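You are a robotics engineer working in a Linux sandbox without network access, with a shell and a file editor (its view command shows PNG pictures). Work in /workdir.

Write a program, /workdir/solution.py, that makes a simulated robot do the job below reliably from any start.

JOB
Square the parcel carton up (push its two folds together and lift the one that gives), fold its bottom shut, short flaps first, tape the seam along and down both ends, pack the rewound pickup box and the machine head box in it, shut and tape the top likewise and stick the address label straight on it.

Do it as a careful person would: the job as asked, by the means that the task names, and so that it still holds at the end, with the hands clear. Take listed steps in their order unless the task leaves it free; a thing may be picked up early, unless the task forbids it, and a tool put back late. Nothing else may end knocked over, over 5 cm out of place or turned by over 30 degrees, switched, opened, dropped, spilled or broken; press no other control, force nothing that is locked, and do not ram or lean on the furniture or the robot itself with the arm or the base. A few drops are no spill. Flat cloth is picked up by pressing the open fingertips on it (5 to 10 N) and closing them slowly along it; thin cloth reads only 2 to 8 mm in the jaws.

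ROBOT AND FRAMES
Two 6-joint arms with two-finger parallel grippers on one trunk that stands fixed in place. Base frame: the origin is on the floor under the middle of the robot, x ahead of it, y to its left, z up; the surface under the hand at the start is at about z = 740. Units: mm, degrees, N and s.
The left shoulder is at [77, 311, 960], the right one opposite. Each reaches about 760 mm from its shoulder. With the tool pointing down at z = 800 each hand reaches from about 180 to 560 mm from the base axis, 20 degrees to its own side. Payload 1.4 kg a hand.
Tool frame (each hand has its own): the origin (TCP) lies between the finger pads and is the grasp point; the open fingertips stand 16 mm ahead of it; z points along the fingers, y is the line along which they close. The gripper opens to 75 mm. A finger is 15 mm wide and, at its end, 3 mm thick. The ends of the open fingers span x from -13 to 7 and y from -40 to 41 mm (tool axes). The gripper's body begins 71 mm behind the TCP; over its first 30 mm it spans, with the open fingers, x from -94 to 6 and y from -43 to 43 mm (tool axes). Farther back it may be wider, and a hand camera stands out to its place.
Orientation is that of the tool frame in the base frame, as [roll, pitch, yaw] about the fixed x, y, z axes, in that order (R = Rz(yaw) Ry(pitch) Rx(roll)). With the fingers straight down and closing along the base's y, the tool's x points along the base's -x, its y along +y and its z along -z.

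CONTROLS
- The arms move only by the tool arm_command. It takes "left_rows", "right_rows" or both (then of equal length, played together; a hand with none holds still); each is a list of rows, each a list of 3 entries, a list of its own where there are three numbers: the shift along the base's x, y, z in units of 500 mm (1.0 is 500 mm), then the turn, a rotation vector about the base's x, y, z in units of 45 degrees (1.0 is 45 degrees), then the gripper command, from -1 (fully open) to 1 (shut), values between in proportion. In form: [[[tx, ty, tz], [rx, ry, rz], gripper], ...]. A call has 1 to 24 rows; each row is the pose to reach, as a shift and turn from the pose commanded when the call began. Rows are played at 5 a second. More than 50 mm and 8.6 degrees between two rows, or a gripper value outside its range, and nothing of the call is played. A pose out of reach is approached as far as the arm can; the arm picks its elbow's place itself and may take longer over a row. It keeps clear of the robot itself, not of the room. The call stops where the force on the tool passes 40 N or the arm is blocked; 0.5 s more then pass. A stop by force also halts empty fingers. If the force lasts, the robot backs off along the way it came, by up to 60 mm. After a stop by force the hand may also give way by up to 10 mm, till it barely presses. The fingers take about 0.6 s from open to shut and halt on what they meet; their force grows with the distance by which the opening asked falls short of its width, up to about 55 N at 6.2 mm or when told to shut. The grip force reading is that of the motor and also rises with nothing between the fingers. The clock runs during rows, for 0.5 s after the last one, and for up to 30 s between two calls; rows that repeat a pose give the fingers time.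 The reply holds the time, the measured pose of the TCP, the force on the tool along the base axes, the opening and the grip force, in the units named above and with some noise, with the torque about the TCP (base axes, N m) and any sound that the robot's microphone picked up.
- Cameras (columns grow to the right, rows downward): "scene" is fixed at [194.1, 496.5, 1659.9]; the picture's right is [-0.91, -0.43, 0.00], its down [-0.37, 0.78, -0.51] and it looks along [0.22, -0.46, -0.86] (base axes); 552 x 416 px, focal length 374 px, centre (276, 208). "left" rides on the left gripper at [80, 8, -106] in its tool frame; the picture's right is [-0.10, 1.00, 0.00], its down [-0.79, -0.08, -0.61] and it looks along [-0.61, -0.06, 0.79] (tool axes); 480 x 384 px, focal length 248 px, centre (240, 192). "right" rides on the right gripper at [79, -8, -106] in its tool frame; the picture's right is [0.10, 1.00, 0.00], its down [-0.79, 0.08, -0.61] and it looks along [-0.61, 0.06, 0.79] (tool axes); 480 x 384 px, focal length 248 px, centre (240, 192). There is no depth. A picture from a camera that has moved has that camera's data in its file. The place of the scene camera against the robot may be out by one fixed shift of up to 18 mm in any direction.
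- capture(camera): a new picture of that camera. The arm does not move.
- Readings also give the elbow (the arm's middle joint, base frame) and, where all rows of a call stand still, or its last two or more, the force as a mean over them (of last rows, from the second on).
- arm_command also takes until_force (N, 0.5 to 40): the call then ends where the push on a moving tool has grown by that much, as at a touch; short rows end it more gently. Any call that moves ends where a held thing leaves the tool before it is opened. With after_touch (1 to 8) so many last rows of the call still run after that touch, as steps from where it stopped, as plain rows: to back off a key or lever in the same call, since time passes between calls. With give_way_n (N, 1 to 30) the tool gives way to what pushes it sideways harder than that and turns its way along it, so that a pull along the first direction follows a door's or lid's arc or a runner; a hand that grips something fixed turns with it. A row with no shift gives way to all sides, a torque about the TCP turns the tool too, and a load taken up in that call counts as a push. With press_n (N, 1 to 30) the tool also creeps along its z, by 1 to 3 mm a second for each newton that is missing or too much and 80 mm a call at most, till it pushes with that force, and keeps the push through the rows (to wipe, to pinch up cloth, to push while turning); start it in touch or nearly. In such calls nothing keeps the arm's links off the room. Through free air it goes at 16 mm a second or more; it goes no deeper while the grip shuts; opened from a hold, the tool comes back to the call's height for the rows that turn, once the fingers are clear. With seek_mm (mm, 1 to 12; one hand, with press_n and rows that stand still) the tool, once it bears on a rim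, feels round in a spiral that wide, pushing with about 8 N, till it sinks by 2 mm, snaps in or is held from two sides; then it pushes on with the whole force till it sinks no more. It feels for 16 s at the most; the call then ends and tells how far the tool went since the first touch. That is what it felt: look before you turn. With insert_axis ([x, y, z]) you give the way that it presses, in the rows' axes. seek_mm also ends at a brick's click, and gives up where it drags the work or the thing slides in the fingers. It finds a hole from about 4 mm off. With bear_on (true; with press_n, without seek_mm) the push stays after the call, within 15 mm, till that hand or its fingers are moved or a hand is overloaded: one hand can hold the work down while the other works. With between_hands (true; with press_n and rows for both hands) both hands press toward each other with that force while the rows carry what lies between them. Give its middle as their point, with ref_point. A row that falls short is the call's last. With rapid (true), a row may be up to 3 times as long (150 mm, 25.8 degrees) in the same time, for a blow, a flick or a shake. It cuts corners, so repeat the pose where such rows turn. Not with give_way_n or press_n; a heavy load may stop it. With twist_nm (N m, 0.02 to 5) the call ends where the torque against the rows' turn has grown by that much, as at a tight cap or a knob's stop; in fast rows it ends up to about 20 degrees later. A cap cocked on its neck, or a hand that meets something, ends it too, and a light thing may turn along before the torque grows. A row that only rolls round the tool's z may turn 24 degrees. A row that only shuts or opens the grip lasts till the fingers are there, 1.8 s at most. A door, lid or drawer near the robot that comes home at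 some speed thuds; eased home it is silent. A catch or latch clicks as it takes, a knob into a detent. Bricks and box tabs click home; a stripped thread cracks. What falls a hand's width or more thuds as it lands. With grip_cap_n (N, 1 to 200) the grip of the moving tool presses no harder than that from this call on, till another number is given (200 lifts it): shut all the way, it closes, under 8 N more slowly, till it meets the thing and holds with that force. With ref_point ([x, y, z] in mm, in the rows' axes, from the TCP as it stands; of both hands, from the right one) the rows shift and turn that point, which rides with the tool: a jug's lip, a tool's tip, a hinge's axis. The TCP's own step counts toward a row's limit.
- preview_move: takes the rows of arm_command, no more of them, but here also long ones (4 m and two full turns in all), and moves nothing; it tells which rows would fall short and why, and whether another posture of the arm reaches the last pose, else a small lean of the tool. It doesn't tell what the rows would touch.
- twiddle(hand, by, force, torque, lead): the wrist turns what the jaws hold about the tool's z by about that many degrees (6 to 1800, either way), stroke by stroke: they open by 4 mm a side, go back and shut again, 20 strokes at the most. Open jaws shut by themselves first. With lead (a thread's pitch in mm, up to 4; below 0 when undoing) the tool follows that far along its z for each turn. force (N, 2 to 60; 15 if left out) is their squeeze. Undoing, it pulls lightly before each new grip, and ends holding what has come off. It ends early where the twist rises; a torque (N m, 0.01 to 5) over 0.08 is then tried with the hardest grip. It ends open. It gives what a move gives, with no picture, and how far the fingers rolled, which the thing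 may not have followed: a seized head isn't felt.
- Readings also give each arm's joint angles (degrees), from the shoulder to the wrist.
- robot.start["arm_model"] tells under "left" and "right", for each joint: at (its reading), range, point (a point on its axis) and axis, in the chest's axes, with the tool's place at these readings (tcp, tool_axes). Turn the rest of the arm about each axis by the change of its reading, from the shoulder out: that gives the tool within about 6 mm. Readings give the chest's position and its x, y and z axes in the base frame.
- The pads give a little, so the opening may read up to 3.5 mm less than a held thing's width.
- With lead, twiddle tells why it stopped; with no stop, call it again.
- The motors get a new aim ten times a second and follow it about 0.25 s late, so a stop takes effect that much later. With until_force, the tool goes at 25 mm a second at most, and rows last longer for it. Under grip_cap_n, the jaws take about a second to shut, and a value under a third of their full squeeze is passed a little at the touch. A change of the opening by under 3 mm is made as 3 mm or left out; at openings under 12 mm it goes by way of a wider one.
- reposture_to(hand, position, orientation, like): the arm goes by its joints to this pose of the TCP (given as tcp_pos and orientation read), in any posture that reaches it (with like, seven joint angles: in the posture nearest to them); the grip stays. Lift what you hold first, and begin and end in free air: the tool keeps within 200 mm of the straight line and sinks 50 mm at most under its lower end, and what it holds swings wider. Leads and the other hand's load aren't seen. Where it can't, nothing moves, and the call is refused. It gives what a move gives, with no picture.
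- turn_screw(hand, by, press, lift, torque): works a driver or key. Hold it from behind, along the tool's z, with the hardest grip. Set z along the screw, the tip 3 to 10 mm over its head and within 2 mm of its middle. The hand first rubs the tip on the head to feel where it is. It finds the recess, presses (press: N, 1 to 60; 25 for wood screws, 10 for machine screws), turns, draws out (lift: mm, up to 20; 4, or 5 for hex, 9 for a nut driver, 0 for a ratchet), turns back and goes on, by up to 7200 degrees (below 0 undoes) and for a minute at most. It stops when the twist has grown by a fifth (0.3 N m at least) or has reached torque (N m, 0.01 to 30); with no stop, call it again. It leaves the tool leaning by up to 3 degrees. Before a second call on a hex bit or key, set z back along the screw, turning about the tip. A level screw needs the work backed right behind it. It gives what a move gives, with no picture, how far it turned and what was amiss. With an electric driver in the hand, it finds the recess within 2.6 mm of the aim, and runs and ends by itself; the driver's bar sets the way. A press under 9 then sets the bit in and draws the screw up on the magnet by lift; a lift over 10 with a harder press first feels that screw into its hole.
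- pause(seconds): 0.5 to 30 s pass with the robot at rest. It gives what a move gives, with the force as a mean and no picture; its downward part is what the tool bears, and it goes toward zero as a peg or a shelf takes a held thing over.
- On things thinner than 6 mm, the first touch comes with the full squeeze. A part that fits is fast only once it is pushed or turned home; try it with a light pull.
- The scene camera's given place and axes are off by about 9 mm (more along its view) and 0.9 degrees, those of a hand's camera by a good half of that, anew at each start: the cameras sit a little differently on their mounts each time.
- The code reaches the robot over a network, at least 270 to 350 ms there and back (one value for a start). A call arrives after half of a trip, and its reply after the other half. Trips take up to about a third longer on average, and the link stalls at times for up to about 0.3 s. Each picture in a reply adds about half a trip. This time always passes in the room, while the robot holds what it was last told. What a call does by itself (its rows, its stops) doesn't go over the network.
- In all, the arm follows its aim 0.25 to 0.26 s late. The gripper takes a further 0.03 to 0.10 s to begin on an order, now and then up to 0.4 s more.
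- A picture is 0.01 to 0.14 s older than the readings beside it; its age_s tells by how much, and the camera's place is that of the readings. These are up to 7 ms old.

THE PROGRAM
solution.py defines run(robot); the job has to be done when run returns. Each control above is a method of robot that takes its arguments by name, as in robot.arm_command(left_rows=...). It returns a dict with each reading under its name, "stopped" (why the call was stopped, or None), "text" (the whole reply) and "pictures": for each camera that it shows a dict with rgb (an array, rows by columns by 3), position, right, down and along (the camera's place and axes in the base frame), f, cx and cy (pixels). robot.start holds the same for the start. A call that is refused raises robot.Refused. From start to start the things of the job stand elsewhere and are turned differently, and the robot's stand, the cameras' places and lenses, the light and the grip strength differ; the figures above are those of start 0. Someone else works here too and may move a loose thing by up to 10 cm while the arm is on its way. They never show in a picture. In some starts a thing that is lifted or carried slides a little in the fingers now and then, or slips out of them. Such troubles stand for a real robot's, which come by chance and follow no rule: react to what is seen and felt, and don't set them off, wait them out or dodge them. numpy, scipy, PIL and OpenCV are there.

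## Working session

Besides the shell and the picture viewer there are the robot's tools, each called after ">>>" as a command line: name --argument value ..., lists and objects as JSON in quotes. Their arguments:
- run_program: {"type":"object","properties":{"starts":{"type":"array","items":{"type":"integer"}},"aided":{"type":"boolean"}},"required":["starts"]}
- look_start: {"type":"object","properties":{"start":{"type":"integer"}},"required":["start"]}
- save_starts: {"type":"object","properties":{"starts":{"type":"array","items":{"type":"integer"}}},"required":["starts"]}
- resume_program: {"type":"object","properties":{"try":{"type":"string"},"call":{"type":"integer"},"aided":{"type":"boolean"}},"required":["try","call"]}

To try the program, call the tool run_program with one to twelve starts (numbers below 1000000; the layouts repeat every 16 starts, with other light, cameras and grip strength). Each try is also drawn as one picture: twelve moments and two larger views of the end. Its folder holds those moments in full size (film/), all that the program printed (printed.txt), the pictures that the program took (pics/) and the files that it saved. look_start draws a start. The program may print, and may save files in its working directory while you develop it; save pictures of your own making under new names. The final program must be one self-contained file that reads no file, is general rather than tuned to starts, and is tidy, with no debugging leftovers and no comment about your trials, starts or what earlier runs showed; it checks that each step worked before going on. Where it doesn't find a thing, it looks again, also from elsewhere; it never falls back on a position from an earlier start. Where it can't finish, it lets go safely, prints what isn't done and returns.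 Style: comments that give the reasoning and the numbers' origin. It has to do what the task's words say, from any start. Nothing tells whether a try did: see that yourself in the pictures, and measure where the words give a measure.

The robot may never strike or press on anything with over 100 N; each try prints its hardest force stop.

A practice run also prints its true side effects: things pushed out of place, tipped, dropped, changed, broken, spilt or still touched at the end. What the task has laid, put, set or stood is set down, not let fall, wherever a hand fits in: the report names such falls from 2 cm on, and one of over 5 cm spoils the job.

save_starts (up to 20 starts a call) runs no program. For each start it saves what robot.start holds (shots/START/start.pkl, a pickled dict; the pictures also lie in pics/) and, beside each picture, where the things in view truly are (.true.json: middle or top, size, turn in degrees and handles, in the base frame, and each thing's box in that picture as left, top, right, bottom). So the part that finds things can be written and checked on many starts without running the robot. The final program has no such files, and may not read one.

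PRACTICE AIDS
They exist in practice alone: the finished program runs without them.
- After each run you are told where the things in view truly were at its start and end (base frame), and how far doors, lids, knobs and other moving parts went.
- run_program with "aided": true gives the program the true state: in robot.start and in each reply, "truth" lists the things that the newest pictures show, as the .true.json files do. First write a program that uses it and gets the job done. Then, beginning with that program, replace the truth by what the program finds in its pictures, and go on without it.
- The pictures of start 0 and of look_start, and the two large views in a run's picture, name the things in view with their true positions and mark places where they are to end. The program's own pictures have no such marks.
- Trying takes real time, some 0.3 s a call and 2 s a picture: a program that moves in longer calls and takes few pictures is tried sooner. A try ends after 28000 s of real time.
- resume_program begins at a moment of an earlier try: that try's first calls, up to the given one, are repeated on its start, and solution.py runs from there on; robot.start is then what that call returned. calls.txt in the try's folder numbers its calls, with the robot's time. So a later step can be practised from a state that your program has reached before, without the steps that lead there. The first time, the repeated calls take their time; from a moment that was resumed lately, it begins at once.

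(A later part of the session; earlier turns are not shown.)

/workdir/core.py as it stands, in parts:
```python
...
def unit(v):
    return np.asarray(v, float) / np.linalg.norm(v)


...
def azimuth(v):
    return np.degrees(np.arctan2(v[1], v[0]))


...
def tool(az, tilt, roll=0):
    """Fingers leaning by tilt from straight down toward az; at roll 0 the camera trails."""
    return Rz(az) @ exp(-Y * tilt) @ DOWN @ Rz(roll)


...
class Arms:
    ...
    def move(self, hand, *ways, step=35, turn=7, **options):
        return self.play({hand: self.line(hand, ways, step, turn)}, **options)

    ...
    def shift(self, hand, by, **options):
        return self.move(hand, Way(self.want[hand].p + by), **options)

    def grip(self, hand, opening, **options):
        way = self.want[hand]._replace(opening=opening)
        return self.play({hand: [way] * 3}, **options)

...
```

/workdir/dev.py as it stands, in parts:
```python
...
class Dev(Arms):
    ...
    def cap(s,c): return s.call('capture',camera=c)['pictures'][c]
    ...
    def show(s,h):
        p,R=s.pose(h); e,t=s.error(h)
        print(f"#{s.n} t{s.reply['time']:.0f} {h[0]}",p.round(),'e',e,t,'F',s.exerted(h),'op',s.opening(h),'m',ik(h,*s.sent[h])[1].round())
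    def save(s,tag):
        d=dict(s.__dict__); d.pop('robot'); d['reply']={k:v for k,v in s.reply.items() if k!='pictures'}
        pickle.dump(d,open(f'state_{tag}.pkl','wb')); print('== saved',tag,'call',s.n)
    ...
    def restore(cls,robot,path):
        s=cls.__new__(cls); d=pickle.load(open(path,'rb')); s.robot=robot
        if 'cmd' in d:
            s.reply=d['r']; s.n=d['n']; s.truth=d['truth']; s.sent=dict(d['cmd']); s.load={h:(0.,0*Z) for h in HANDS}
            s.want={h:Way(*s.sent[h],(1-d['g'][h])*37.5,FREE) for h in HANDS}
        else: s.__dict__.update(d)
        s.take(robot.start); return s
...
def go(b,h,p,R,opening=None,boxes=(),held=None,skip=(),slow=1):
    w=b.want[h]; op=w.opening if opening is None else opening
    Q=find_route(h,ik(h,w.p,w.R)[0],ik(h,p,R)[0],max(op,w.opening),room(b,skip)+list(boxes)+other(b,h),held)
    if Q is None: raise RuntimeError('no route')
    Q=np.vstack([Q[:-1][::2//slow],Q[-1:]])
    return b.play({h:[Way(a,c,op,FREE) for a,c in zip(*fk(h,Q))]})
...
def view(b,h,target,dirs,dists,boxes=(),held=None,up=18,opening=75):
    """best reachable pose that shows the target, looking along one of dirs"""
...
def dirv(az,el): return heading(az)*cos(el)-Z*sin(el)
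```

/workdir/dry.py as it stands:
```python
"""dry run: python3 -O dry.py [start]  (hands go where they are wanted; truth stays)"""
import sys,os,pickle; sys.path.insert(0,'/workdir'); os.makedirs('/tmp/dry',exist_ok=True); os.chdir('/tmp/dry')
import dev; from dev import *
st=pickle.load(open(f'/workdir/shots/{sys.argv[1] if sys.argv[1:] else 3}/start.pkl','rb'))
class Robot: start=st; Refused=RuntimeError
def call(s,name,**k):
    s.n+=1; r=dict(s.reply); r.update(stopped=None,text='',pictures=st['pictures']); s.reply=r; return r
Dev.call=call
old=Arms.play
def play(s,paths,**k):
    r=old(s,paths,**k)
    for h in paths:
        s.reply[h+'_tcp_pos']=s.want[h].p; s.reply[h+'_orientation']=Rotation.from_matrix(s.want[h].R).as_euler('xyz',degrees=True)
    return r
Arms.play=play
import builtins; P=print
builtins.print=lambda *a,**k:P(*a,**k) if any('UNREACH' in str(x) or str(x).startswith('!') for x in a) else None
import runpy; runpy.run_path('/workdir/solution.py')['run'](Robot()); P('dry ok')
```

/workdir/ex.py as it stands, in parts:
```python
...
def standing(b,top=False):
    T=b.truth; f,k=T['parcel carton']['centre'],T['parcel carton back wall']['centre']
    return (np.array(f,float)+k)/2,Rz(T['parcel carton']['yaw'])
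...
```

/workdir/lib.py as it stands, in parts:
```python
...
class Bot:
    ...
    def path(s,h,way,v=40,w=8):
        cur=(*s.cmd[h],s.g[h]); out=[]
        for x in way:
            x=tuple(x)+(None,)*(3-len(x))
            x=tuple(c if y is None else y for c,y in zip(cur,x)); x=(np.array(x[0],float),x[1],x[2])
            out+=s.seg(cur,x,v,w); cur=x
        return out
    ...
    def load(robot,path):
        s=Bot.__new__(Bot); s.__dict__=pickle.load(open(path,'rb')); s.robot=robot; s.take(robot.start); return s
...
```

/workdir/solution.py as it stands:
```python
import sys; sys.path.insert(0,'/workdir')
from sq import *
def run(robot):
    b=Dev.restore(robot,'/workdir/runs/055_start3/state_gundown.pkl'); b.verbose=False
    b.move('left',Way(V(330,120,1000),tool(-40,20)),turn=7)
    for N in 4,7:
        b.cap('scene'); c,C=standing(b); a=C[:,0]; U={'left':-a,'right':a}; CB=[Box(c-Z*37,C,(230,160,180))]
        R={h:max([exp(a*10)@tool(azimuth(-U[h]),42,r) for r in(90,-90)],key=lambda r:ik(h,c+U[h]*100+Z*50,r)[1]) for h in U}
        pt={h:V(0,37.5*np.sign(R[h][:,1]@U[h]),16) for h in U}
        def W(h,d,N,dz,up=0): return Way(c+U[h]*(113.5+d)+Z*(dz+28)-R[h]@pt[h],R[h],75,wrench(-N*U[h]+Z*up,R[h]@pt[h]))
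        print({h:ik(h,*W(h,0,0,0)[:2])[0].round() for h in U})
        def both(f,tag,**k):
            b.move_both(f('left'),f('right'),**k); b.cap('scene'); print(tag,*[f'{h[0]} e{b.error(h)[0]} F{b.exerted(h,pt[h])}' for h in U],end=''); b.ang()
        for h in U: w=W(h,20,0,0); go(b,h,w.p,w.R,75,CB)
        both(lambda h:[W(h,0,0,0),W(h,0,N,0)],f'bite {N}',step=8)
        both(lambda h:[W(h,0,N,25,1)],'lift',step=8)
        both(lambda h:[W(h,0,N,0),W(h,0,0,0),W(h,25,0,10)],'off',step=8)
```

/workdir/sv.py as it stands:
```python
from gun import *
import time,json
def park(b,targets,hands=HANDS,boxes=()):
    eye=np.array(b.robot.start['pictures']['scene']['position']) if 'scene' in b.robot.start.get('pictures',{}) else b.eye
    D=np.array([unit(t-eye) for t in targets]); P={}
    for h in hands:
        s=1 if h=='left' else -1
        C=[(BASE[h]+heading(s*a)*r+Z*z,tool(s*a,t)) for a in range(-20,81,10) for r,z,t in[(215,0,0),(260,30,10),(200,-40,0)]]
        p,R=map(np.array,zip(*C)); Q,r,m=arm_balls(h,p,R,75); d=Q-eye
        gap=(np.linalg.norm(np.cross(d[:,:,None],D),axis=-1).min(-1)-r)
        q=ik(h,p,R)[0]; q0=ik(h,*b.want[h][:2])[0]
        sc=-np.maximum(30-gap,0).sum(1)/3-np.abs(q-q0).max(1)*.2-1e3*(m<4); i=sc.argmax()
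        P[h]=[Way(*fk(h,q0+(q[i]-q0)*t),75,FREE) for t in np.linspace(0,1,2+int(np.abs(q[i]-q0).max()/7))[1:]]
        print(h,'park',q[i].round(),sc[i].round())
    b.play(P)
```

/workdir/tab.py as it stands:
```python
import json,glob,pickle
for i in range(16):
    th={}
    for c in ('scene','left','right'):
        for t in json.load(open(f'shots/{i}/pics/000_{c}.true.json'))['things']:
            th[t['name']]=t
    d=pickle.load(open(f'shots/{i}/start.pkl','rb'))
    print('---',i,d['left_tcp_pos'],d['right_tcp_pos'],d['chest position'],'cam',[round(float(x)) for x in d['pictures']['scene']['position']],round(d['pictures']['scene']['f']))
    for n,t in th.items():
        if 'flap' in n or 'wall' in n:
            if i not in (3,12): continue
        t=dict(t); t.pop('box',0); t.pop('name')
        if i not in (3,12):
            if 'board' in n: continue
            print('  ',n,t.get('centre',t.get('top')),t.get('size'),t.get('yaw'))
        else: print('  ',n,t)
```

```bash
cd /workdir; ls v; ls runs | tail -60 | tr '\n' ' '; for r in 012 013; do echo "#### $r"; cat runs/${r}_start3/solution.py 2>/dev/null || ls runs/${r}_start3; done
```

```text
a.png
b.png
c.png
sol047.py
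x.png
002_start3 003_start3 004_start3 005_start3 006_start3 007_start3 008_start3 009_start3 010_start3 011_start3 012_start3 013_start3 014_start3 015_start3 016_start3 017_start3 018_start3 019_start3 020_start3 021_start3 022_start3 023_start3 024_start3 025_start3 026_start3 027_start3 028_start3 029_start3 030_start3 031_start3 032_start3 033_start3 034_start3 035_start3 036_start3 037_start3 038_start3 039_start3 040_start3 041_start3 042_start3 043_start3 044_start3 045_start3 046_start3 047_start3 048_start3 049_start3 050_start3 051_start3 052_start3 053_start3 054_start12 054_start13 054_start8 055_start3 056_start3 057_start3 #### 012
import sys; sys.path.insert(0,'/workdir')
from lib import *
from kin import *
def run(robot):
    b=Bot(robot); Z=V(0,0,1); zt={}
    for hl,hr in [(0,8.5)]:
        c,yaw,C=carton(b); u=C[:,0]
        RL=tool(yaw+9,35,90); RR=tool(yaw+180,35,90)
        RL=max([tool(yaw+9,35,r) for r in(-90,90)],key=lambda R:ik('left',c-120*u+20*Z,R)[1])
        b.both([(tip(c-122*u+50*Z,RL),RL,1),(tip(c-122*u+20*Z,RL),)],[(tip(c+275*u+50*Z,RR),RR,1),(tip(c+275*u+15*Z,RR),)],quiet=True)
        for h in('left','right'):
            r=b.rel(h,[0,0,-40],v=5,until_force=4,quiet=True); zt[h]=tipof(b.pose(h))[2]; b.rel(h,[0,0,1],quiet=True)
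        Rw={'left':RL,'right':RR}; zw={'left':zt['left']+hl,'right':zt['right']+hr}
        def step(dl,dr,gain=.8,lift=None):
            way={}
            for h,d in(('left',dl),('right',-dr)):
                p,R=b.pose(h); pc,Rc=b.cmd[h]
                up=(zw[h]-tipof((p,R))[2])*gain
                if h=='left': up=np.clip((b.F(h)[2]-3)*.4,-2,4)
                if h=='right' and lift is not None: up=lift
                way[h]=b.path(h,[(pc+d*u+Z*up,exp(.6*rv(Rw[h]@R.T))@Rc)],v=4)
            keep={h:way[h][-1][:2] for h in way}
            r=b.play(way,quiet=True)
            if not r['stopped']: b.cmd.update(keep)
            return r
        def rep(k):
            print(k,b.F('left'),b.F('right'),np.round([tipof(b.pose(h))[2]-zt[h] for h in zt],1),b.truth['parcel carton left wall']['now'],b.truth['parcel carton back wall']['centre'][2],b.truth['parcel carton inside']['top'])
        step(0,0); step(6,6); step(6,4); step(3,3); b.cap('scene')
        for k in range(8): step(7,7)
        rep(0); b.save('pushed')
        for k in range(12):
            r=step(0,1,lift=4); rep(k)
            if r['stopped'] or b.truth['parcel carton left wall']['now']>15: break
        b.cap('scene'); b.show('left'); b.show('right'); b.save('open')
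#### 013
import sys; sys.path.insert(0,'/workdir')
from lib import *
from kin import *
def run(robot):
    b=Bot.load(robot,'/workdir/runs/012_start3/state_open.pkl'); Z=V(0,0,1)
    c,yaw,C=carton(b); u=C[:,0]
    act={h:b.pose(h) for h in('left','right')}; off={h:(b.cmd[h][0]-act[h][0],rv(b.cmd[h][1]@act[h][1].T)) for h in act}
    def arc(t,r=150): return u*r*np.cos(np.radians(t))+Z*r*np.sin(np.radians(t))
    def at(t):
        k=np.interp(t,[16,45,70],[1,.2,0.1]); r=np.interp(t,[50,80],[150,140])
        return {h:(act[h][0]+off[h][0]*k+((arc(t,r)-arc(16)) if h=='right' else 0),exp(off[h][1]*k)@act[h][1],1) for h in act}
    def goto(a,z):
        T=np.linspace(a,z,2+int(abs(z-a)/3))[1:]
        b.play({h:[at(t)[h] for t in T] for h in act}); b.ang()
    goto(16,40); goto(40,70); goto(70,92); b.cap('scene'); b.save('sq')
    p=b.cmd['right'][0]
    b.rel('right',u*70,v=8); b.ang()
    b.go('right',p,v=10); goto(92,110); b.cap('scene')
    p=b.cmd['right'][0]
    b.rel('right',u*100,v=8); b.ang()
    b.go('right',p,v=10); goto(110,130); b.cap('scene')
    b.rel('right',u*120+Z*20,v=8); b.cap('scene'); b.ang()
    b.call('pause',seconds=10); b.ang(); b.save('end')
```

```bash
cd /workdir; for r in 030 038 039 044; do echo "#### $r"; cat runs/${r}_start3/solution.py; done; echo "### 047"; cat v/sol047.py; for r in 048 051 052 053 055; do echo "#### $r"; cat runs/${r}_start3/solution.py; done
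```

```text
#### 030
import sys; sys.path.insert(0,'/workdir')
from ex import *
def run(robot):
    b=Dev.restore(robot,'/workdir/runs/025_start3/state_pinch.pkl'); b.verbose=False
    w=b.want['right']; a=heading(-103); th0=70
    def arc(t,N=2,dz=0): return Way(w.p+a*150*(cos(t)-cos(th0))+Z*(150*(sin(t)-sin(th0))+dz),w.R,0,wrench(-Z*N))
    b.move('right',*[arc(t) for t in np.linspace(70,130,12)],step=10); b.cap('scene'); b.ang()
    b.move('right',*[arc(t,0) for t in np.linspace(130,92,6)],step=10); b.cap('scene'); b.ang()
    c,yaw,C=carton(b); p0,R0=b.want['right'][:2]
    P=tip_path(c,yaw,V(345,-150,0),-90,30,-15,-1); d=p0-P[0][0]; d[2]=0
    P=[(p+d*(1-i/18)+Z*min(12*i,30),R) for i,(p,R) in enumerate(P)]
    b.move('right',*[Way(*x) for x in P[1:]],step=15); b.cap('scene'); b.ang()
    b.shift('right',V(20,0,-27),step=8); b.cap('scene'); b.ang()
    b.grip('right',50); b.shift('right',V(-5,0,50)); b.cap('scene'); b.ang()
    b.move('right',Way(V(380,-260,1050),tool(20,30,-60),0)); b.cap('scene'); b.save('free'); b.verbose=True
    c,C=standing(b); S=dict.fromkeys(SIDES,0)
    fold2(b,c,C,S,{'left':('a-',0),'right':('a+',0)},125); b.save('short')
#### 038
import sys; sys.path.insert(0,'/workdir')
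from ex import *
def run(robot):
    b=Dev.restore(robot,'/workdir/runs/037_start3/state_lp.pkl'); b.verbose=False; h='right'
    c,C=standing(b); yaw=azimuth(C[:,0]); CB=[Box(c,C,(230,160,253))]
    b.move('left',Way(push=wrench(-4*Z,V(20,-20,-20))))
    k='a+'; R=lean(0,8)@tool(yaw+180,0); n=C@SIDES[k][0]; pt=R@V(5,0,16)
    W=lambda th,F,r=60:Way(flap_point(c,C,k,th,r,0,2)-pt,R,0,wrench(-F*(n*cos(th)+Z*sin(th)),pt))
    go(b,h,W(60,0).p+Z*60,R,0,CB)
    b.move(h,W(66,0),W(80,2),W(95,3),step=8); say(b,h,'95')
    b.call('pause',seconds=20)
    b.move(h,W(80,0),W(60,0),step=8); say(b,h,'after 20 s at 95')
    for th in 110,120,130,140,150:
        b.move(h,W(th-10,3),W(th,3.5),step=8); say(b,h,th)
    b.move(h,*[W(t,0) for t in (130,110,90,70)],step=12); say(b,h,'up')
    b.call('pause',seconds=20); say(b,h,'later')
    b.save('ob')
#### 039
import sys; sys.path.insert(0,'/workdir')
from ex import *
def run(robot):
    b=Dev.restore(robot,'/workdir/runs/035_start3/state_short.pkl'); b.verbose=False; h='left'
    c,C=standing(b); yaw=azimuth(C[:,0]); CB=[Box(c,C,(230,160,253))]
    go(b,'right',V(330,-400,1000),tool(0,25),0,CB)
    k='w+'; s=65
    p,R=corner_pinch(c,C,k,-3,s)
    go(b,h,p-R[:,2]*55,R,50,CB); b.move(h,Way(p),step=15); b.grip(h,0); say(b,h,'pinched')
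    c,C=standing(b)
    w=sole(c,C,45,-20); go(b,'right',w.p+Z*50,w.R,0,CB); b.move('right',w,sole(c,C,-6,-20,4),step=10); say(b,'right','sole'); b.save('sole')
    H=flap_point(c,C,k,0,0); ax=C[:,0]
    def L(a,M,F):
        q,R=corner_pinch(c,C,k,a,s); w=wrench(-F*Z,H-q-C[:,0]*60); w[3:]+=ax*M
        return Way(q,R,None,w)
    for a in 20,42:
        b.move(h,L(a-10,.2,3),L(a,.25,3),step=8,turn=4); say(b,h,f'{a} {b.error(h)[1]}')
    b.move('right',sole(c,C,20,-25),sole(c,C,90,-30),step=15); say(b,h,'left')
    b.move(h,*[L(a,.3,3) for a in (55,70,82,92)],step=8,turn=4); say(b,h,f'92 {b.error(h)[1]}'); b.save('far')
    k2='w-'; n=C@SIDES[k2][0]; R=tool(azimuth(-n),45); pt=R@TIP
    W=lambda th,F,r=60:Way(flap_point(c,C,k2,th,r,0,3)-pt,R,0,wrench(-F*(n*cos(th)+Z*sin(th)),pt))
    go(b,'right',W(-25,0).p,R,0,CB)
    b.move('right',W(0,1),W(15,3),W(30,3.5),W(45,4),step=8); say(b,'right','45')
    b.move('right',W(60,4),W(75,4.5),W(90,5),step=8); say(b,'right','90'); b.save('near')
#### 044
import sys; sys.path.insert(0,'/workdir')
from gun import *
def run(robot):
    b=Dev.restore(robot,'/workdir/runs/039_start3/state_sole.pkl'); b.verbose=False; h='left'
    c,C=standing(b); yaw=azimuth(C[:,0]); CB=[Box(c,C,(230,160,253))]
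    k='w+'; s=65; P=lambda a:corner_pinch(c,C,k,a,s)
    H=flap_point(c,C,k,0,0); ax=C[:,0]
    def L(a,M,F):
        q,R=P(a); w=wrench(-F*Z,H-q-C[:,0]*70); w[3:]+=ax*M
        return Way(q,R,None,w)
    b.move(h,*[L(a,.22,3) for a in (10,20,32,42)],step=8,turn=4)
    b.move('right',sole(c,C,20,-25),sole(c,C,100,-30),step=15); b.move(h,L(45,.25,4),turn=4); say(b,h,'45'); b.save('45')
    k2='w-'; n=C@SIDES[k2][0]; R=tool(azimuth(-n),45); pt=R@TIP
    W=lambda th,F,r=62:Way(flap_point(c,C,k2,th,r,30,3)-pt,R,0,wrench(-F*(n*cos(th)+Z*sin(th)),pt))
    go(b,'right',W(-25,0).p,R,0,CB)
    b.move('right',W(0,1),W(15,2.5),W(30,3.5),W(45,4),step=8); say(b,'right','45')
    assert b.truth['parcel carton front bottom flap']['now']>25
    b.move('right',W(60,4),W(75,4.5),W(90,6),W(90,10),step=8); say(b,'right','90'); b.save('near')
    b.move(h,Way(push=FREE)); b.move(h,L(25,0,0),turn=5); b.grip(h,40); w=b.want[h]; b.move(h,Way(w.p-w.R[:,2]*55),step=15); say(b,h,'let go')
    n=C@SIDES[k][0]; RL=tool(yaw,50); pl=RL@TIP
    WL=lambda th,F,r=60:Way(flap_point(c,C,k,th,r,60,3)-pl,RL,0,wrench(-F*(n*cos(th)+Z*sin(th)),pl))
    go(b,h,WL(-5,0,68).p,RL,0,[Box(c,C,(230,160,110)),flap_box(c,C,k,20)])
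    b.move(h,WL(20,1),WL(35,3),WL(50,3.5),WL(65,4),WL(78,4.5),WL(90,5),step=8); say(b,h,'90'); b.save('both')
    top=c+Z*(H2+2)
    b.move(h,Way(top-C[:,0]*55-RL@V(6,0,16),RL,40,wrench(-7*Z,pl)),step=3); b.move(h,Way(push=wrench(-12*Z,pl))); say(b,h,'straddle')
    b.move('right',Way(push=FREE)); b.shift('right',V(-30,-30,60)); say(b,h,'alone'); b.save('shut')
    # gun
    h='right'; CB=[Box(c,C,(230,160,253))]
    o,G=gun_truth(b); gp,gR=gungrip(10,-70); p,R=o+G@gp,G@gR
    go(b,h,p-R[:,2]*55,R,60,CB); b.move(h,Way(p+R[:,2]*4),step=15); b.grip(h,0)
    b.load[h]=(GW,(COM-gp)@gR); b.shift(h,Z*25,step=10)
    G1=Rz(48); p1=V(325,-510,769)
    b.move(h,Way(p1+Z*25,G1@gR),step=15,turn=5); b.move(h,Way(p1),step=8); b.load[h]=(0,0*Z); b.move(h,Way(p1)); b.grip(h,60); b.shift(h,Z*70)
    b.cap('scene'); b.cap('right'); print(b.truth['red tape gun'])
    o,G=gun_truth(b); gp,gR=gungrip(20,-55,True); p,R=o+G@gp,G@gR; print(ik(h,p,R)[0])
    go(b,h,p+Z*60,R,60,CB); b.cap('right'); b.move(h,Way(p+R[:,2]*4),step=15); b.grip(h,0)
    pp,RR=b.pose(h); b.gp,b.gR=G.T@(pp-o),G.T@RR; print(b.gp,gp)
    b.load[h]=(GW,(COM-gp)@gR); b.shift(h,Z*120,step=15); say(b,h,'gun'); b.cap('right'); print(b.truth['red tape gun']); b.save('gun')
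### 047
import sys; sys.path.insert(0,'/workdir')
from gun import *
def run(robot):
    b=Dev.restore(robot,'/workdir/runs/044_start3/state_45.pkl'); b.verbose=False; h='left'
    c,C=standing(b); yaw=azimuth(C[:,0]); CB=[Box(c,C,(230,160,253))]
    k='w+'; s=65; P=lambda a:corner_pinch(c,C,k,a,s)
    H=flap_point(c,C,k,0,0); ax=C[:,0]
    def L(a,M,F):
        q,R=P(a); w=wrench(-F*Z,H-q-C[:,0]*70); w[3:]+=ax*M
        return Way(q,R,None,w)
    k2='w-'; n=C@SIDES[k2][0]
    def W(th,F,r=64):
        R=tool(azimuth(-n),np.interp(th,[0,90],[58,25])); pt=R@TIP
        return Way(flap_point(c,C,k2,th,r,10,3)-pt,R,0,wrench(-F*(n*cos(th)+Z*sin(th)),pt))
    go(b,'right',*W(-25,0)[:2],0,CB)
    def both(*steps):
        l=L(45,.25,3); A=[]
        for th,F in steps:
            w=W(th,F); f=w.push[:3]*V(1,1,0); A.append((l._replace(push=l.push+wrench(-f,w.p+w.R@TIP-l.p)),w))
        b.play({'left':[a[0] for a in A],'right':[a[1] for a in A]}); print('L',b.error('left')[0],b.exerted('left'),end=' R '); say(b,'right',steps[-1])
    both((-15,0),(-8,0),(-2,0),(3,1.5),(8,3))
    both((12,4),(18,4.5)); both((24,4.5),(30,4.5)); both((38,4.5),(45,4.5))
    assert b.truth['parcel carton front bottom flap']['now']>25
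    both((52,5),(60,5),(68,5)); both((76,5),(84,5),(90,6),(90,8),(90,10)); b.save('near')
    b.move(h,Way(push=FREE)); b.move(h,L(25,0,0),turn=5); b.grip(h,40); w=b.want[h]; b.move(h,Way(w.p-w.R[:,2]*55),step=15); say(b,h,'let go')
    n=C@SIDES[k][0]; RL=tool(yaw,50); pl=RL@TIP
    WL=lambda th,F,r=60:Way(flap_point(c,C,k,th,r,60,3)-pl,RL,0,wrench(-F*(n*cos(th)+Z*sin(th)),pl))
    go(b,h,WL(-5,0,68).p,RL,0,[Box(c,C,(230,160,110)),flap_box(c,C,k,20)])
    b.move(h,WL(20,1),WL(35,3),WL(50,3.5),WL(65,4),WL(78,4.5),WL(90,5),step=8); say(b,h,'90'); b.save('both')
    top=c+Z*(H2+2)
    b.move(h,Way(top-C[:,0]*55-RL@V(6,0,16),RL,40,wrench(-7*Z,pl)),step=3); b.move(h,Way(push=wrench(-12*Z,pl))); say(b,h,'straddle')
    b.move('right',Way(push=FREE)); b.shift('right',V(-30,-30,60)); say(b,h,'alone'); b.save('shut')
    # gun
    h='right'; CB=[Box(c,C,(230,160,253))]
    o,G=gun_truth(b); gp,gR=gungrip(10,-70); p,R=o+G@gp,G@gR
    go(b,h,p-R[:,2]*55,R,60,CB); b.move(h,Way(p+R[:,2]*4),step=15); b.grip(h,0)
    b.load[h]=(GW,(COM-gp)@gR); b.shift(h,Z*25,step=10)
    G1=Rz(48); p1=V(325,-510,769)
    b.move(h,Way(p1+Z*25,G1@gR),step=15,turn=5); b.move(h,Way(p1),step=8); b.load[h]=(0,0*Z); b.move(h,Way(p1)); b.grip(h,60); b.shift(h,Z*70)
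    b.cap('scene'); b.cap('right'); print(b.truth['red tape gun'])
    o,G=gun_truth(b); gp,gR=gungrip(20,-55,True); p,R=o+G@gp,G@gR; print(ik(h,p,R)[0])
    go(b,h,p+Z*60,R,60,CB); b.cap('right'); b.move(h,Way(p+R[:,2]*4),step=15); b.grip(h,0)
    pp,RR=b.pose(h); b.gp,b.gR=G.T@(pp-o),G.T@RR; print(b.gp,gp)
    b.load[h]=(GW,(COM-gp)@gR); b.shift(h,Z*120,step=15); say(b,h,'gun'); b.cap('right'); print(b.truth['red tape gun']); b.save('gun')
#### 048
import sys; sys.path.insert(0,'/workdir')
from gun import *
def run(robot):
    b=Dev.restore(robot,'/workdir/runs/047_start3/state_gun.pkl'); b.verbose=False; h='right'
    c,C=standing(b); t=-C[:,0]; top=919; CB=[Box(c-Z*37,C,(230,160,180))]
    W=lambda *a,**k:gunway(b,c,t,top,*a,**k); S=lambda tag:gunsay(b,c,t,top,tag)
    w=W(-155,-45,80); go(b,h,w.p,w.R,0,CB,held_gun(b.gp,b.gR),skip=['red tape gun']); S('near'); b.save('wall')
    b.move(h,W(-125,-45,80),W(-124,-45,80,t*3),step=6); S('touch')
    b.move(h,W(-124,-25,80,t*3),W(-124,-5,80,t*3),step=6); S('up')
    b.move(h,*[W(-113-11*cos(a),11*sin(a),80-a/9,t*3*cos(a)-Z*4*sin(a)) for a in (30,60,90)],W(-95,11,65,-Z*5),step=6); S('corner'); b.save('corner')
    b.move(h,W(-40,11,62,-Z*5),step=8); S('top'); b.save('top')
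#### 051
import sys; sys.path.insert(0,'/workdir')
from gun import *
def run(robot):
    b=Dev.restore(robot,'/workdir/runs/048_start3/state_wall.pkl'); b.verbose=False; h='right'
    c,C=standing(b); t=-C[:,0]; top=919; CB=[Box(c-Z*37,C,(230,160,180))]
    W=lambda *a,**k:gunway(b,c,t,top,*a,**k); S=lambda tag,cams=('scene','left'):gunsay(b,c,t,top,tag,cams)
    b.F0=0*Z
    b.move(h,W(-150,-60,80),step=8)
    roll_on(b,c,t,top,[[(-124,-60,80,0),(-124,-60,80,1.5)],[(-124,-40,80,1.5)],[(-124,-20,80,1.5)],[(-124,0,80,1.5)]],t,'wall')
    b.move(h,W(-124,16,76),W(-108,18,70),step=8); S('over'); b.save('over')
    roll_on(b,c,t,top,[[(-108,11,70,2)],[(-90,11,70,2)],[(-70,11,70,2)],[(-50,11,70,2)]],-Z,'top'); S('top'); b.save('top')
    b.move('left',Way(push=FREE)); b.shift('left',V(0,40,50)); say(b,'left','released')
    p,R=view(b,'left',V(c[0],c[1],top),[dirv(a,e) for e in(35,25) for a in(-60,-75,-45)],[420,380,340],CB); go(b,'left',p,R,75,CB); S('free'); b.save('free')
    roll_on(b,c,t,top,[[(-30,11,65,3)],[(-10,11,60,3)],[(10,11,55,3)]],-Z,'free',True); b.save('mid')
    for tau in 45,37,29,21:
        b.move(h,W(10,11,tau,-Z*3),turn=3); S(tau,['scene'])
    b.move(h,W(10,50,45,0*Z),step=10); b.move(h,W(-60,130,70),W(-220,80,80),step=20); S('up')
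    p,R=view(b,'right',V(c[0],c[1],top-30)-t*113,[dirv(a,e) for e in(30,45,15) for a in(90,75,60,45)],[300,260,350],CB,held_gun(b.gp,b.gR),opening=20)
    go(b,h,p,R,0,CB,held_gun(b.gp,b.gR),skip=['red tape gun']); b.cap('right'); b.cap('scene')
#### 052
import sys; sys.path.insert(0,'/workdir')
from gun import *
def run(robot):
    b=Dev.restore(robot,'/workdir/runs/051_start3/state_free.pkl'); b.verbose=False; h='right'
    c,C=standing(b); t=-C[:,0]; top=919; CB=[Box(c-Z*37,C,(230,160,180))]
    W=lambda *a,**k:gunway(b,c,t,top,*a,**k); S=lambda tag,cams=('scene','left'):gunsay(b,c,t,top,tag,cams)
    p,R=view(b,'left',V(c[0],c[1]+60,top-30),[dirv(a,e) for e in(25,15,35) for a in(-90,-75,-105)],[480,440],CB); go(b,'left',p,R,75,CB); print(p); S('free')
    roll_on(b,c,t,top,[[(-10,11,65,2)],[(30,11,60,2)],[(70,11,52,2)],[(105,11,46,2)]],-Z,'free',True); S('end'); b.save('end')
    b.move(h,W(118,12,45,t*1.),W(130,8,44,0*Z),W(130,-8,43),step=6); S('round')
    roll_on(b,c,t,top,[[(124,-10,42,1.5)],[(124,-30,42,1.5)],[(124,-55,42,1.5)]],-t,'wall2',True); S('down'); b.save('down')
    for tau in 50,58,66,74:
        b.move(h,W(124,-55,tau,-t*1.5),turn=3); S(tau,['left'])
    b.move(h,W(160,-50,66,0*Z),step=10); S('off',['left']); b.move(h,W(170,30,66),step=15); S('up',['left']); b.save('cut')
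    b.move(h,W(150,60,80),W(-100,70,85),W(-220,60,85),step=25); S('away')
    p,R=view(b,'right',V(c[0],c[1],top-30)-t*113,[dirv(a,e) for e in(30,45,15) for a in(90,75,60,45)],[300,260,350],CB,held_gun(b.gp,b.gR),opening=20)
    go(b,h,p,R,0,CB,held_gun(b.gp,b.gR),skip=['red tape gun']); b.cap('right'); b.cap('scene')
#### 053
import sys; sys.path.insert(0,'/workdir')
from gun import *
def run(robot):
    b=Dev.restore(robot,'/workdir/runs/052_start3/state_end.pkl'); b.verbose=False; h='right'
    c,C=standing(b); t=-C[:,0]; top=919; CB=[Box(c-Z*37,C,(230,160,180))]
    W=lambda *a,**k:gunway(b,c,t,top,*a,**k); S=lambda tag,cams=('scene','left'):gunsay(b,c,t,top,tag,cams)
    b.shift('left',V(20,130,-90))
    b.move(h,W(112,18,45,-Z*1),W(135,12,44,0*Z),W(138,-5,43),step=6); S('round')
    roll_on(b,c,t,top,[[(124,-8,42,1.5)],[(124,-30,42,1.5)],[(124,-55,42,1.5)]],-t,'wall2',True); S('down'); b.save('down')
    for tau in 50,58,66,74:
        b.move(h,W(124,-55,tau,-t*1.5),turn=3); S(tau,['left'])
    b.move(h,W(160,-50,66,0*Z),step=10); S('off',['left']); b.move(h,W(170,30,66),step=15); S('up',['left']); b.save('cut')
    b.move(h,W(150,60,80),W(-100,70,85),W(-220,60,85),step=25); S('away')
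    p,R=view(b,'right',V(c[0],c[1],top-30)-t*113,[dirv(a,e) for e in(30,45,15) for a in(90,75,60,45)],[300,260,350],CB,held_gun(b.gp,b.gR),opening=20)
    go(b,h,p,R,0,CB,held_gun(b.gp,b.gR),skip=['red tape gun']); b.cap('right'); b.cap('scene')
#### 055
import sys; sys.path.insert(0,'/workdir')
from sq import *
def run(robot):
    b=Dev.restore(robot,'/workdir/runs/053_start3/state_cut.pkl'); b.verbose=False; h='right'
    c,C=standing(b); t=-C[:,0]; top=919; CB=[Box(c-Z*37,C,(230,160,180))]
    G1=Rz(48); gp,gR=gungrip(20,-55,True); p1=V(325,-520,769)
    go(b,h,p1+Z*50,G1@gR,0,CB,held_gun(b.gp,b.gR),skip=['red tape gun']); b.move(h,Way(p1),step=8); b.load[h]=(0,0*Z); b.move(h,Way(p1)); b.grip(h,60); b.shift(h,Z*90)
    b.cap('scene'); b.cap('right'); print(b.truth['red tape gun']); b.save('gundown')
    c,C=standing(b); C0=frame(-Z,C[:,0])
    do_tumble(b,tumble(c,C0,t,90,V(400,-170,0))); b.save('q2')
```

View /workdir/start0/pics/000_scene.png

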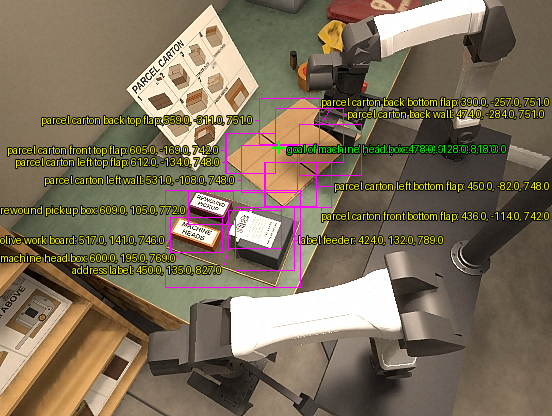

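```bash
cd /workdir; python3 tab.py; python3 -c "
import json
for t in json.load(open('shots/3/pics/000_scene.true.json')): print(t)
" 2>&1 | cut -c1-420; ls shots shots/3 shots/3/pics runs/057_start3 runs/057_start3/film
```

```text
--- 0 [263.7, 457.5, 968.1] [304.1, -137.5, 969.5] [0.2, -0.0, 959.9] cam [194, 496, 1660] 374
   rewound pickup box [609.0, 105.0, 772.0] [110.0, 52.0, 40.0] -174.0
   parcel carton inside [478.0, -128.0, 818.0] [208.0, 138.0] -108.0
   machine head box [600.0, 195.0, 769.0] [125.0, 50.0, 35.0] -174.0
   address label [450.0, 135.0, 827.0] [76.0, 114.0, 0.0] 96.0
   label feeder [424.0, 132.0, 789.0] [120.0, 118.0, 75.0] 96.0
--- 1 [286.0, 423.5, 966.1] [344.7, -193.0, 969.4] [0.1, 0.0, 960.1] cam [151, 199, 1790] 503
   rewound pickup box [526.0, 109.0, 772.0] [110.0, 52.0, 40.0] -144.0
   parcel carton inside [356.0, -224.0, 818.0] [208.0, 138.0] -83.0
   machine head box [473.0, 182.0, 769.0] [125.0, 50.0, 35.0] -144.0
   address label [374.0, 55.0, 827.0] [76.0, 114.0, 0.0] 126.0
   label feeder [353.0, 40.0, 789.0] [120.0, 118.0, 75.0] 126.0
   carton leaflet [738.0, -289.0, 873.0] [420.0, 193.0, 265.0] -91.0
--- 2 [283.4, 431.8, 968.4] [286.6, -172.1, 990.7] [-0.0, -0.1, 960.2] cam [217, -311, 1796] 454
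   rewound pickup box [447.0, 72.0, 772.0] [110.0, 52.0, 40.0] 86.0
   parcel carton inside [395.0, -196.0, 818.0] [208.0, 138.0] -125.0
   machine head box [537.0, 66.0, 769.0] [125.0, 50.0, 35.0] 86.0
   address label [502.0, 223.0, 827.0] [76.0, 114.0, 0.0] -4.0
   label feeder [504.0, 249.0, 789.0] [120.0, 118.0, 75.0] -4.0
--- 3 [327.7, 223.2, 969.5] [322.0, -91.1, 969.1] [-0.0, -0.1, 960.1] cam [96, 63, 1733] 472
   parcel carton {'centre': [375.0, -42.0, 742.0], 'size': [220.0, 101.0, 4.0], 'yaw': -99.0, 'tilt': 0, 'foot_top_z': [740.0, 743.0]}
   rewound pickup box {'centre': [441.0, 300.0, 772.0], 'size': [110.0, 52.0, 40.0], 'yaw': 10.0, 'tilt': 0, 'foot_top_z': [752.0, 792.0]}
   parcel carton inside {'top': [331.0, -35.0, 818.0], 'size': [208.0, 138.0], 'yaw': -99.0}
   machine head box {'centre': [458.0, 211.0, 769.0], 'size': [125.0, 50.0, 35.0], 'yaw': 10.0, 'tilt': 0, 'foot_top_z': [752.0, 787.0]}
   address label {'centre': [602.0, 283.0, 827.0], 'size': [76.0, 114.0, 0.0], 'yaw': -80.0, 'tilt': 0, 'foot_top_z': [826.0, 828.0]}
   parcel carton front bottom flap {'centre': [288.0, -28.0, 742.0], 'handles': [[264.0, 12.0, 742.0]], 'moves': 'turns', 'axis': [0.16, 0.99, 0.0], 'pivot': [325.0, -34.0, 742.0], 'now': 0.0, 'shut_open': [90.0, 0.0]}
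   parcel carton left bottom flap {'centre': [297.0, 6.0, 748.0], 'handles': [[264.0, -13.0, 749.0]], 'moves': 'turns', 'axis': [-0.16, -0.99, 0.03], 'pivot': [335.0, 0.0, 748.0], 'now': 0.0, 'shut_open': [90.0, 0.0]}
   parcel carton left wall {'centre': [381.0, -7.0, 748.0], 'moves': 'turns', 'axis': [-0.99, 0.16, 0.0], 'pivot': [369.0, -81.0, 749.0], 'now': 2.0, 'shut_open': [90.0, 0.0]}
   parcel carton back bottom flap {'centre': [264.0, -176.0, 751.0], 'handles': [[229.0, -206.0, 751.0]], 'moves': 'turns', 'axis': [-0.16, -0.99, 0.0], 'pivot': [302.0, -182.0, 751.0], 'now': 0.0, 'shut_open': [90.0, 0.0]}
   parcel carton back wall {'centre': [352.0, -190.0, 751.0], 'moves': 'turns', 'axis': [-0.99, 0.16, 0.0], 'pivot': [334.0, -298.0, 749.0], 'now': 178.0, 'shut_open': [90.0, 0.0]}
   parcel carton front top flap {'centre': [463.0, -56.0, 742.0], 'handles': [[492.0, -60.0, 742.0]], 'moves': 'turns', 'axis': [-0.16, -0.99, 0.0], 'pivot': [425.0, -50.0, 742.0], 'now': 0.0, 'shut_open': [90.0, 0.0]}
   parcel carton left top flap {'centre': [465.0, -20.0, 748.0], 'handles': [[494.0, -25.0, 748.0]], 'moves': 'turns', 'axis': [0.16, 0.99, -0.03], 'pivot': [427.0, -14.0, 748.0], 'now': 0.0, 'shut_open': [90.0, 0.0]}
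   parcel carton back top flap {'centre': [439.0, -204.0, 751.0], 'handles': [[469.0, -208.0, 751.0]], 'moves': 'turns', 'axis': [0.16, 0.99, 0.0], 'pivot': [402.0, -198.0, 751.0], 'now': 0.0, 'shut_open': [90.0, 0.0]}
   olive work board {'centre': [536.0, 271.0, 746.0], 'size': [200.0, 320.0, 12.0], 'yaw': -80.0, 'tilt': 0, 'foot_top_z': [740.0, 752.0]}
   label feeder {'centre': [628.0, 288.0, 789.0], 'size': [120.0, 118.0, 75.0], 'yaw': -80.0, 'tilt': 0, 'foot_top_z': [752.0, 827.0]}
   red tape gun {'centre': [434.0, -450.0, 769.0], 'size': [307.0, 125.0, 58.0], 'yaw': -22.0, 'tilt': 0, 'foot_top_z': [740.0, 798.0], 'handles': [[341.0, -431.0, 769.0]]}
--- 4 [284.5, 178.6, 1012.1] [304.8, -128.1, 969.6] [0.0, -0.2, 960.2] cam [-30, -44, 2098] 572
   parcel carton [458.0, -96.0, 742.0] [220.0, 101.0, 4.0] -78.0
   rewound pickup box [414.0, 144.0, 772.0] [110.0, 52.0, 40.0] 111.0
   parcel carton inside [414.0, -105.0, 818.0] [208.0, 138.0] -78.0
   machine head box [498.0, 176.0, 769.0] [125.0, 50.0, 35.0] 111.0
   address label [401.0, 305.0, 827.0] [76.0, 114.0, 0.0] 21.0
   label feeder [392.0, 329.0, 789.0] [120.0, 118.0, 75.0] 21.0
   red tape gun [441.0, -420.0, 769.0] [307.0, 125.0, 58.0] -7.0
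--- 5 [266.2, 458.4, 1021.2] [300.4, -147.3, 969.5] [0.2, -0.2, 960.0] cam [120, 298, 2129] 572
   rewound pickup box [504.0, 95.0, 772.0] [110.0, 52.0, 40.0] 162.0
   parcel carton inside [418.0, -137.0, 818.0] [208.0, 138.0] -86.0
   machine head box [531.0, 181.0, 769.0] [125.0, 50.0, 35.0] 162.0
   address label [370.0, 186.0, 827.0] [76.0, 114.0, 0.0] 72.0
   label feeder [345.0, 194.0, 789.0] [120.0, 118.0, 75.0] 72.0
--- 6 [316.4, 235.6, 1006.4] [318.7, -98.4, 969.4] [0.0, 0.0, 960.0] cam [-113, -918, 2092] 572
   parcel carton [381.0, -53.0, 742.0] [220.0, 101.0, 4.0] -95.0
   rewound pickup box [420.0, 296.0, 772.0] [110.0, 52.0, 40.0] 6.0
   parcel carton inside [337.0, -49.0, 818.0] [208.0, 138.0] -95.0
   machine head box [429.0, 206.0, 769.0] [125.0, 50.0, 35.0] 6.0
   address label [579.0, 266.0, 827.0] [76.0, 114.0, 0.0] -84.0
   label feeder [605.0, 269.0, 789.0] [120.0, 118.0, 75.0] -84.0
   carton leaflet [691.0, -92.0, 873.0] [420.0, 193.0, 265.0] -88.0
--- 7 [234.4, 496.5, 969.6] [270.6, -38.8, 969.3] [-0.2, 0.0, 960.1] cam [224, -197, 1753] 460
   parcel carton [463.0, -60.0, 742.0] [220.0, 101.0, 4.0] -76.0
   rewound pickup box [531.0, 327.0, 772.0] [110.0, 52.0, 40.0] -8.0
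   parcel carton inside [420.0, -71.0, 818.0] [208.0, 138.0] -76.0
   machine head box [519.0, 238.0, 769.0] [125.0, 50.0, 35.0] -8.0
   address label [679.0, 261.0, 827.0] [76.0, 114.0, 0.0] -98.0
--- 8 [282.8, 431.6, 989.0] [324.3, -223.1, 969.4] [-0.2, 0.2, 959.9] cam [550, -897, 1407] 429
   rewound pickup box [594.0, 130.0, 772.0] [110.0, 52.0, 40.0] 28.0
   parcel carton inside [512.0, -234.0, 818.0] [208.0, 138.0] -112.0
   machine head box [635.0, 50.0, 769.0] [125.0, 50.0, 35.0] 28.0
   address label [752.0, 162.0, 827.0] [76.0, 114.0, 0.0] -62.0
--- 9 [271.3, 449.2, 968.9] [300.1, -144.9, 1017.9] [0.1, 0.1, 959.9] cam [303, 229, 1801] 439
   parcel carton [551.0, -177.0, 742.0] [220.0, 101.0, 4.0] -94.0
   rewound pickup box [479.0, 205.0, 772.0] [110.0, 52.0, 40.0] -15.0
   parcel carton inside [506.0, -174.0, 818.0] [208.0, 138.0] -94.0
   machine head box [455.0, 118.0, 769.0] [125.0, 50.0, 35.0] -15.0
   address label [617.0, 121.0, 827.0] [76.0, 114.0, 0.0] -105.0
--- 10 [233.7, 495.1, 968.1] [258.5, -87.6, 1023.4] [-0.1, -0.0, 960.0] cam [67, -651, 1445] 489
   rewound pickup box [610.0, 256.0, 772.0] [110.0, 52.0, 40.0] -147.0
   parcel carton inside [360.0, -75.0, 818.0] [208.0, 138.0] -86.0
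   machine head box [561.0, 332.0, 769.0] [125.0, 50.0, 35.0] -147.0
   address label [456.0, 210.0, 827.0] [76.0, 114.0, 0.0] 123.0
   label feeder [434.0, 195.0, 789.0] [120.0, 118.0, 75.0] 123.0
--- 11 [248.1, 482.3, 999.7] [319.2, -98.9, 969.7] [0.0, -0.1, 959.9] cam [220, 225, 1792] 427
   rewound pickup box [510.0, 299.0, 772.0] [110.0, 52.0, 40.0] -98.0
   parcel carton inside [420.0, -112.0, 818.0] [208.0, 138.0] -110.0
   machine head box [421.0, 311.0, 769.0] [125.0, 50.0, 35.0] -98.0
   address label [445.0, 152.0, 827.0] [76.0, 114.0, 0.0] 172.0
   label feeder [441.0, 126.0, 789.0] [120.0, 118.0, 75.0] 172.0
--- 12 [300.4, 398.3, 967.6] [333.7, -258.7, 969.3] [0.1, -0.0, 960.0] cam [185, -142, 1829] 379
   rewound pickup box {'centre': [421.0, -23.0, 772.0], 'size': [110.0, 52.0, 40.0], 'yaw': 131.0, 'tilt': 0, 'foot_top_z': [752.0, 792.0]}
   parcel carton inside {'top': [343.0, -240.0, 818.0], 'size': [208.0, 138.0], 'yaw': -90.0}
   machine head box {'centre': [490.0, 36.0, 769.0], 'size': [125.0, 50.0, 35.0], 'yaw': 131.0, 'tilt': 0, 'foot_top_z': [752.0, 787.0]}
   address label {'centre': [354.0, 124.0, 827.0], 'size': [76.0, 114.0, 0.0], 'yaw': 41.0, 'tilt': 0, 'foot_top_z': [826.0, 828.0]}
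   parcel carton left bottom flap {'centre': [303.0, -205.0, 748.0], 'handles': [[273.0, -229.0, 749.0]], 'moves': 'turns', 'axis': [0.0, -1.0, 0.03], 'pivot': [341.0, -205.0, 748.0], 'now': 0.0, 'shut_open': [90.0, 0.0]}
   parcel carton front bottom flap {'centre': [299.0, -240.0, 742.0], 'handles': [[269.0, -204.0, 742.0]], 'moves': 'turns', 'axis': [0.0, 1.0, 0.0], 'pivot': [337.0, -240.0, 742.0], 'now': 0.0, 'shut_open': [90.0, 0.0]}
   parcel carton left wall {'centre': [388.0, -205.0, 748.0], 'moves': 'turns', 'axis': [-1.0, 0.0, 0.0], 'pivot': [388.0, -280.0, 749.0], 'now': 2.0, 'shut_open': [90.0, 0.0]}
   parcel carton back bottom flap {'centre': [299.0, -390.0, 751.0], 'handles': [[269.0, -426.0, 751.0]], 'moves': 'turns', 'axis': [0.0, -1.0, 0.0], 'pivot': [337.0, -390.0, 751.0], 'now': 0.0, 'shut_open': [90.0, 0.0]}
   parcel carton back wall {'centre': [388.0, -390.0, 751.0], 'moves': 'turns', 'axis': [-1.0, 0.0, 0.0], 'pivot': [388.0, -500.0, 749.0], 'now': 178.0, 'shut_open': [90.0, 0.0]}
   parcel carton left top flap {'centre': [473.0, -205.0, 748.0], 'handles': [[503.0, -205.0, 748.0]], 'moves': 'turns', 'axis': [0.0, 1.0, -0.03], 'pivot': [435.0, -205.0, 748.0], 'now': 0.0, 'shut_open': [90.0, 0.0]}
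   parcel carton front top flap {'centre': [477.0, -240.0, 742.0], 'handles': [[507.0, -240.0, 742.0]], 'moves': 'turns', 'axis': [0.0, -1.0, 0.0], 'pivot': [439.0, -240.0, 742.0], 'now': 0.0, 'shut_open': [90.0, 0.0]}
   parcel carton back top flap {'centre': [477.0, -390.0, 751.0], 'handles': [[507.0, -390.0, 751.0]], 'moves': 'turns', 'axis': [0.0, 1.0, 0.0], 'pivot': [439.0, -390.0, 751.0], 'now': 0.0, 'shut_open': [90.0, 0.0]}
   label feeder {'centre': [337.0, 143.0, 789.0], 'size': [120.0, 118.0, 75.0], 'yaw': 41.0, 'tilt': 0, 'foot_top_z': [752.0, 827.0]}
   olive work board {'centre': [398.0, 73.0, 746.0], 'size': [200.0, 320.0, 12.0], 'yaw': 41.0, 'tilt': 0, 'foot_top_z': [740.0, 752.0]}
   carton leaflet {'centre': [728.0, -310.0, 873.0], 'size': [420.0, 193.0, 265.0], 'yaw': -90.0, 'tilt': 0, 'foot_top_z': [740.0, 1005.0]}
   red tape gun {'centre': [428.0, -630.0, 769.0], 'size': [307.0, 125.0, 58.0], 'yaw': 0.0, 'tilt': 0, 'foot_top_z': [740.0, 798.0], 'handles': [[334.0, -647.0, 769.0]]}
--- 13 [215.4, 510.8, 969.4] [267.0, -60.8, 969.0] [-0.1, 0.1, 960.1] cam [215, 239, 1814] 550
   parcel carton [493.0, -21.0, 742.0] [220.0, 101.0, 4.0] -90.0
   rewound pickup box [606.0, 382.0, 772.0] [110.0, 52.0, 40.0] -90.0
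   parcel carton inside [448.0, -21.0, 818.0] [208.0, 138.0] -90.0
   machine head box [516.0, 382.0, 769.0] [125.0, 50.0, 35.0] -90.0
   address label [561.0, 227.0, 827.0] [76.0, 114.0, 0.0] 180.0
   label feeder [561.0, 201.0, 789.0] [120.0, 118.0, 75.0] 180.0
--- 14 [257.6, 466.0, 1023.7] [300.9, -146.1, 969.1] [-0.0, 0.0, 960.0] cam [229, -150, 1806] 505
   rewound pickup box [482.0, 269.0, 772.0] [110.0, 52.0, 40.0] -91.0
   parcel carton inside [366.0, -146.0, 818.0] [208.0, 138.0] -106.0
   machine head box [393.0, 271.0, 769.0] [125.0, 50.0, 35.0] -91.0
   address label [435.0, 115.0, 827.0] [76.0, 114.0, 0.0] 179.0
   label feeder [434.0, 89.0, 789.0] [120.0, 118.0, 75.0] 179.0
--- 15 [246.7, 479.1, 1009.4] [261.1, -82.8, 1013.4] [0.1, 0.0, 960.0] cam [265, 265, 1779] 525
   parcel carton [468.0, -90.0, 742.0] [220.0, 101.0, 4.0] -68.0
   rewound pickup box [516.0, 191.0, 772.0] [110.0, 52.0, 40.0] 80.0
   parcel carton inside [427.0, -107.0, 818.0] [208.0, 138.0] -68.0
   machine head box [604.0, 175.0, 769.0] [125.0, 50.0, 35.0] 80.0
   address label [588.0, 335.0, 827.0] [76.0, 114.0, 0.0] -10.0
   label feeder [593.0, 361.0, 789.0] [120.0, 118.0, 75.0] -10.0
time_s
things
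runs/057_start3:
calls.txt
film
film.png
pics
printed.txt
solution.py

runs/057_start3/film:
00_455s.png
01_459s.png
02_472s.png
03_472s.png
04_474s.png
05_477s.png
06_478s.png
07_483s.png
08_485s.png
09_485s.png
10_489s.png
11_489s.png

shots:
0
1
10
11
12
13
14
15
2
3
4
5
6
7
8
9

shots/3:
pics
start.pkl

shots/3/pics:
000_left.json
000_left.png
000_left.true.json
000_right.json
000_right.png
000_right.true.json
000_scene.json
000_scene.png
000_scene.true.json
```

```bash
cd /workdir; cat > solution.py <<'EOF'
import sys; sys.path.insert(0,'/workdir')
from sq import *
def run(robot):
    b=Dev.restore(robot,'/workdir/runs/055_start3/state_gundown.pkl'); b.verbose=False
    b.move('left',Way(V(330,120,1000),tool(-40,20)),turn=7)
    b.cap('scene'); c,C=standing(b); t=-C[:,0]; top=919; CB=[Box(c-Z*37,C,(230,160,180))]
    p,R=view(b,'right',V(c[0],c[1],top-30)-t*113,[dirv(a,e) for e in(35,45,25) for a in(90,75,60,45)],[220,260,300],CB)
    go(b,'right',p,R,75,CB); b.cap('right')
    L=b.truth['address label']; F=b.truth['label feeder']; l=np.array(L['centre'],float); d=unit((np.array(F['centre'])-l)*V(1,1,0)); edge=l-d*38
    h='left'; R=max([tool(azimuth(d),70,r) for r in(90,-90)],key=lambda r:ik(h,edge,r)[1]); p=edge+d*4
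    print(ik(h,p,R)[0])
    go(b,h,p-R[:,2]*60,R,40,CB); b.cap(h)
    b.move(h,Way(p),step=12); b.cap(h); b.show(h); b.save('at')
    b.grip(h,0); b.cap(h); b.show(h); print(b.truth['address label'])
    for k in range(4):
        b.shift(h,-d*18+Z*8,step=6); b.cap(h); b.show(h); print(b.truth['address label'])
    b.shift(h,-d*30+Z*100,step=15); b.cap(h); b.cap('scene'); b.show(h); print(b.truth['address label']); b.save('held')
    p,R=view(b,'right',b.want[h].p+d*30,[dirv(a,e) for e in(15,25,5) for a in(90,75,60)],[260,300,350,400],CB)
    go(b,'right',p,R,75,CB); b.cap('right')
EOF
python3 -O dry.py
```

```text
dry ok
```

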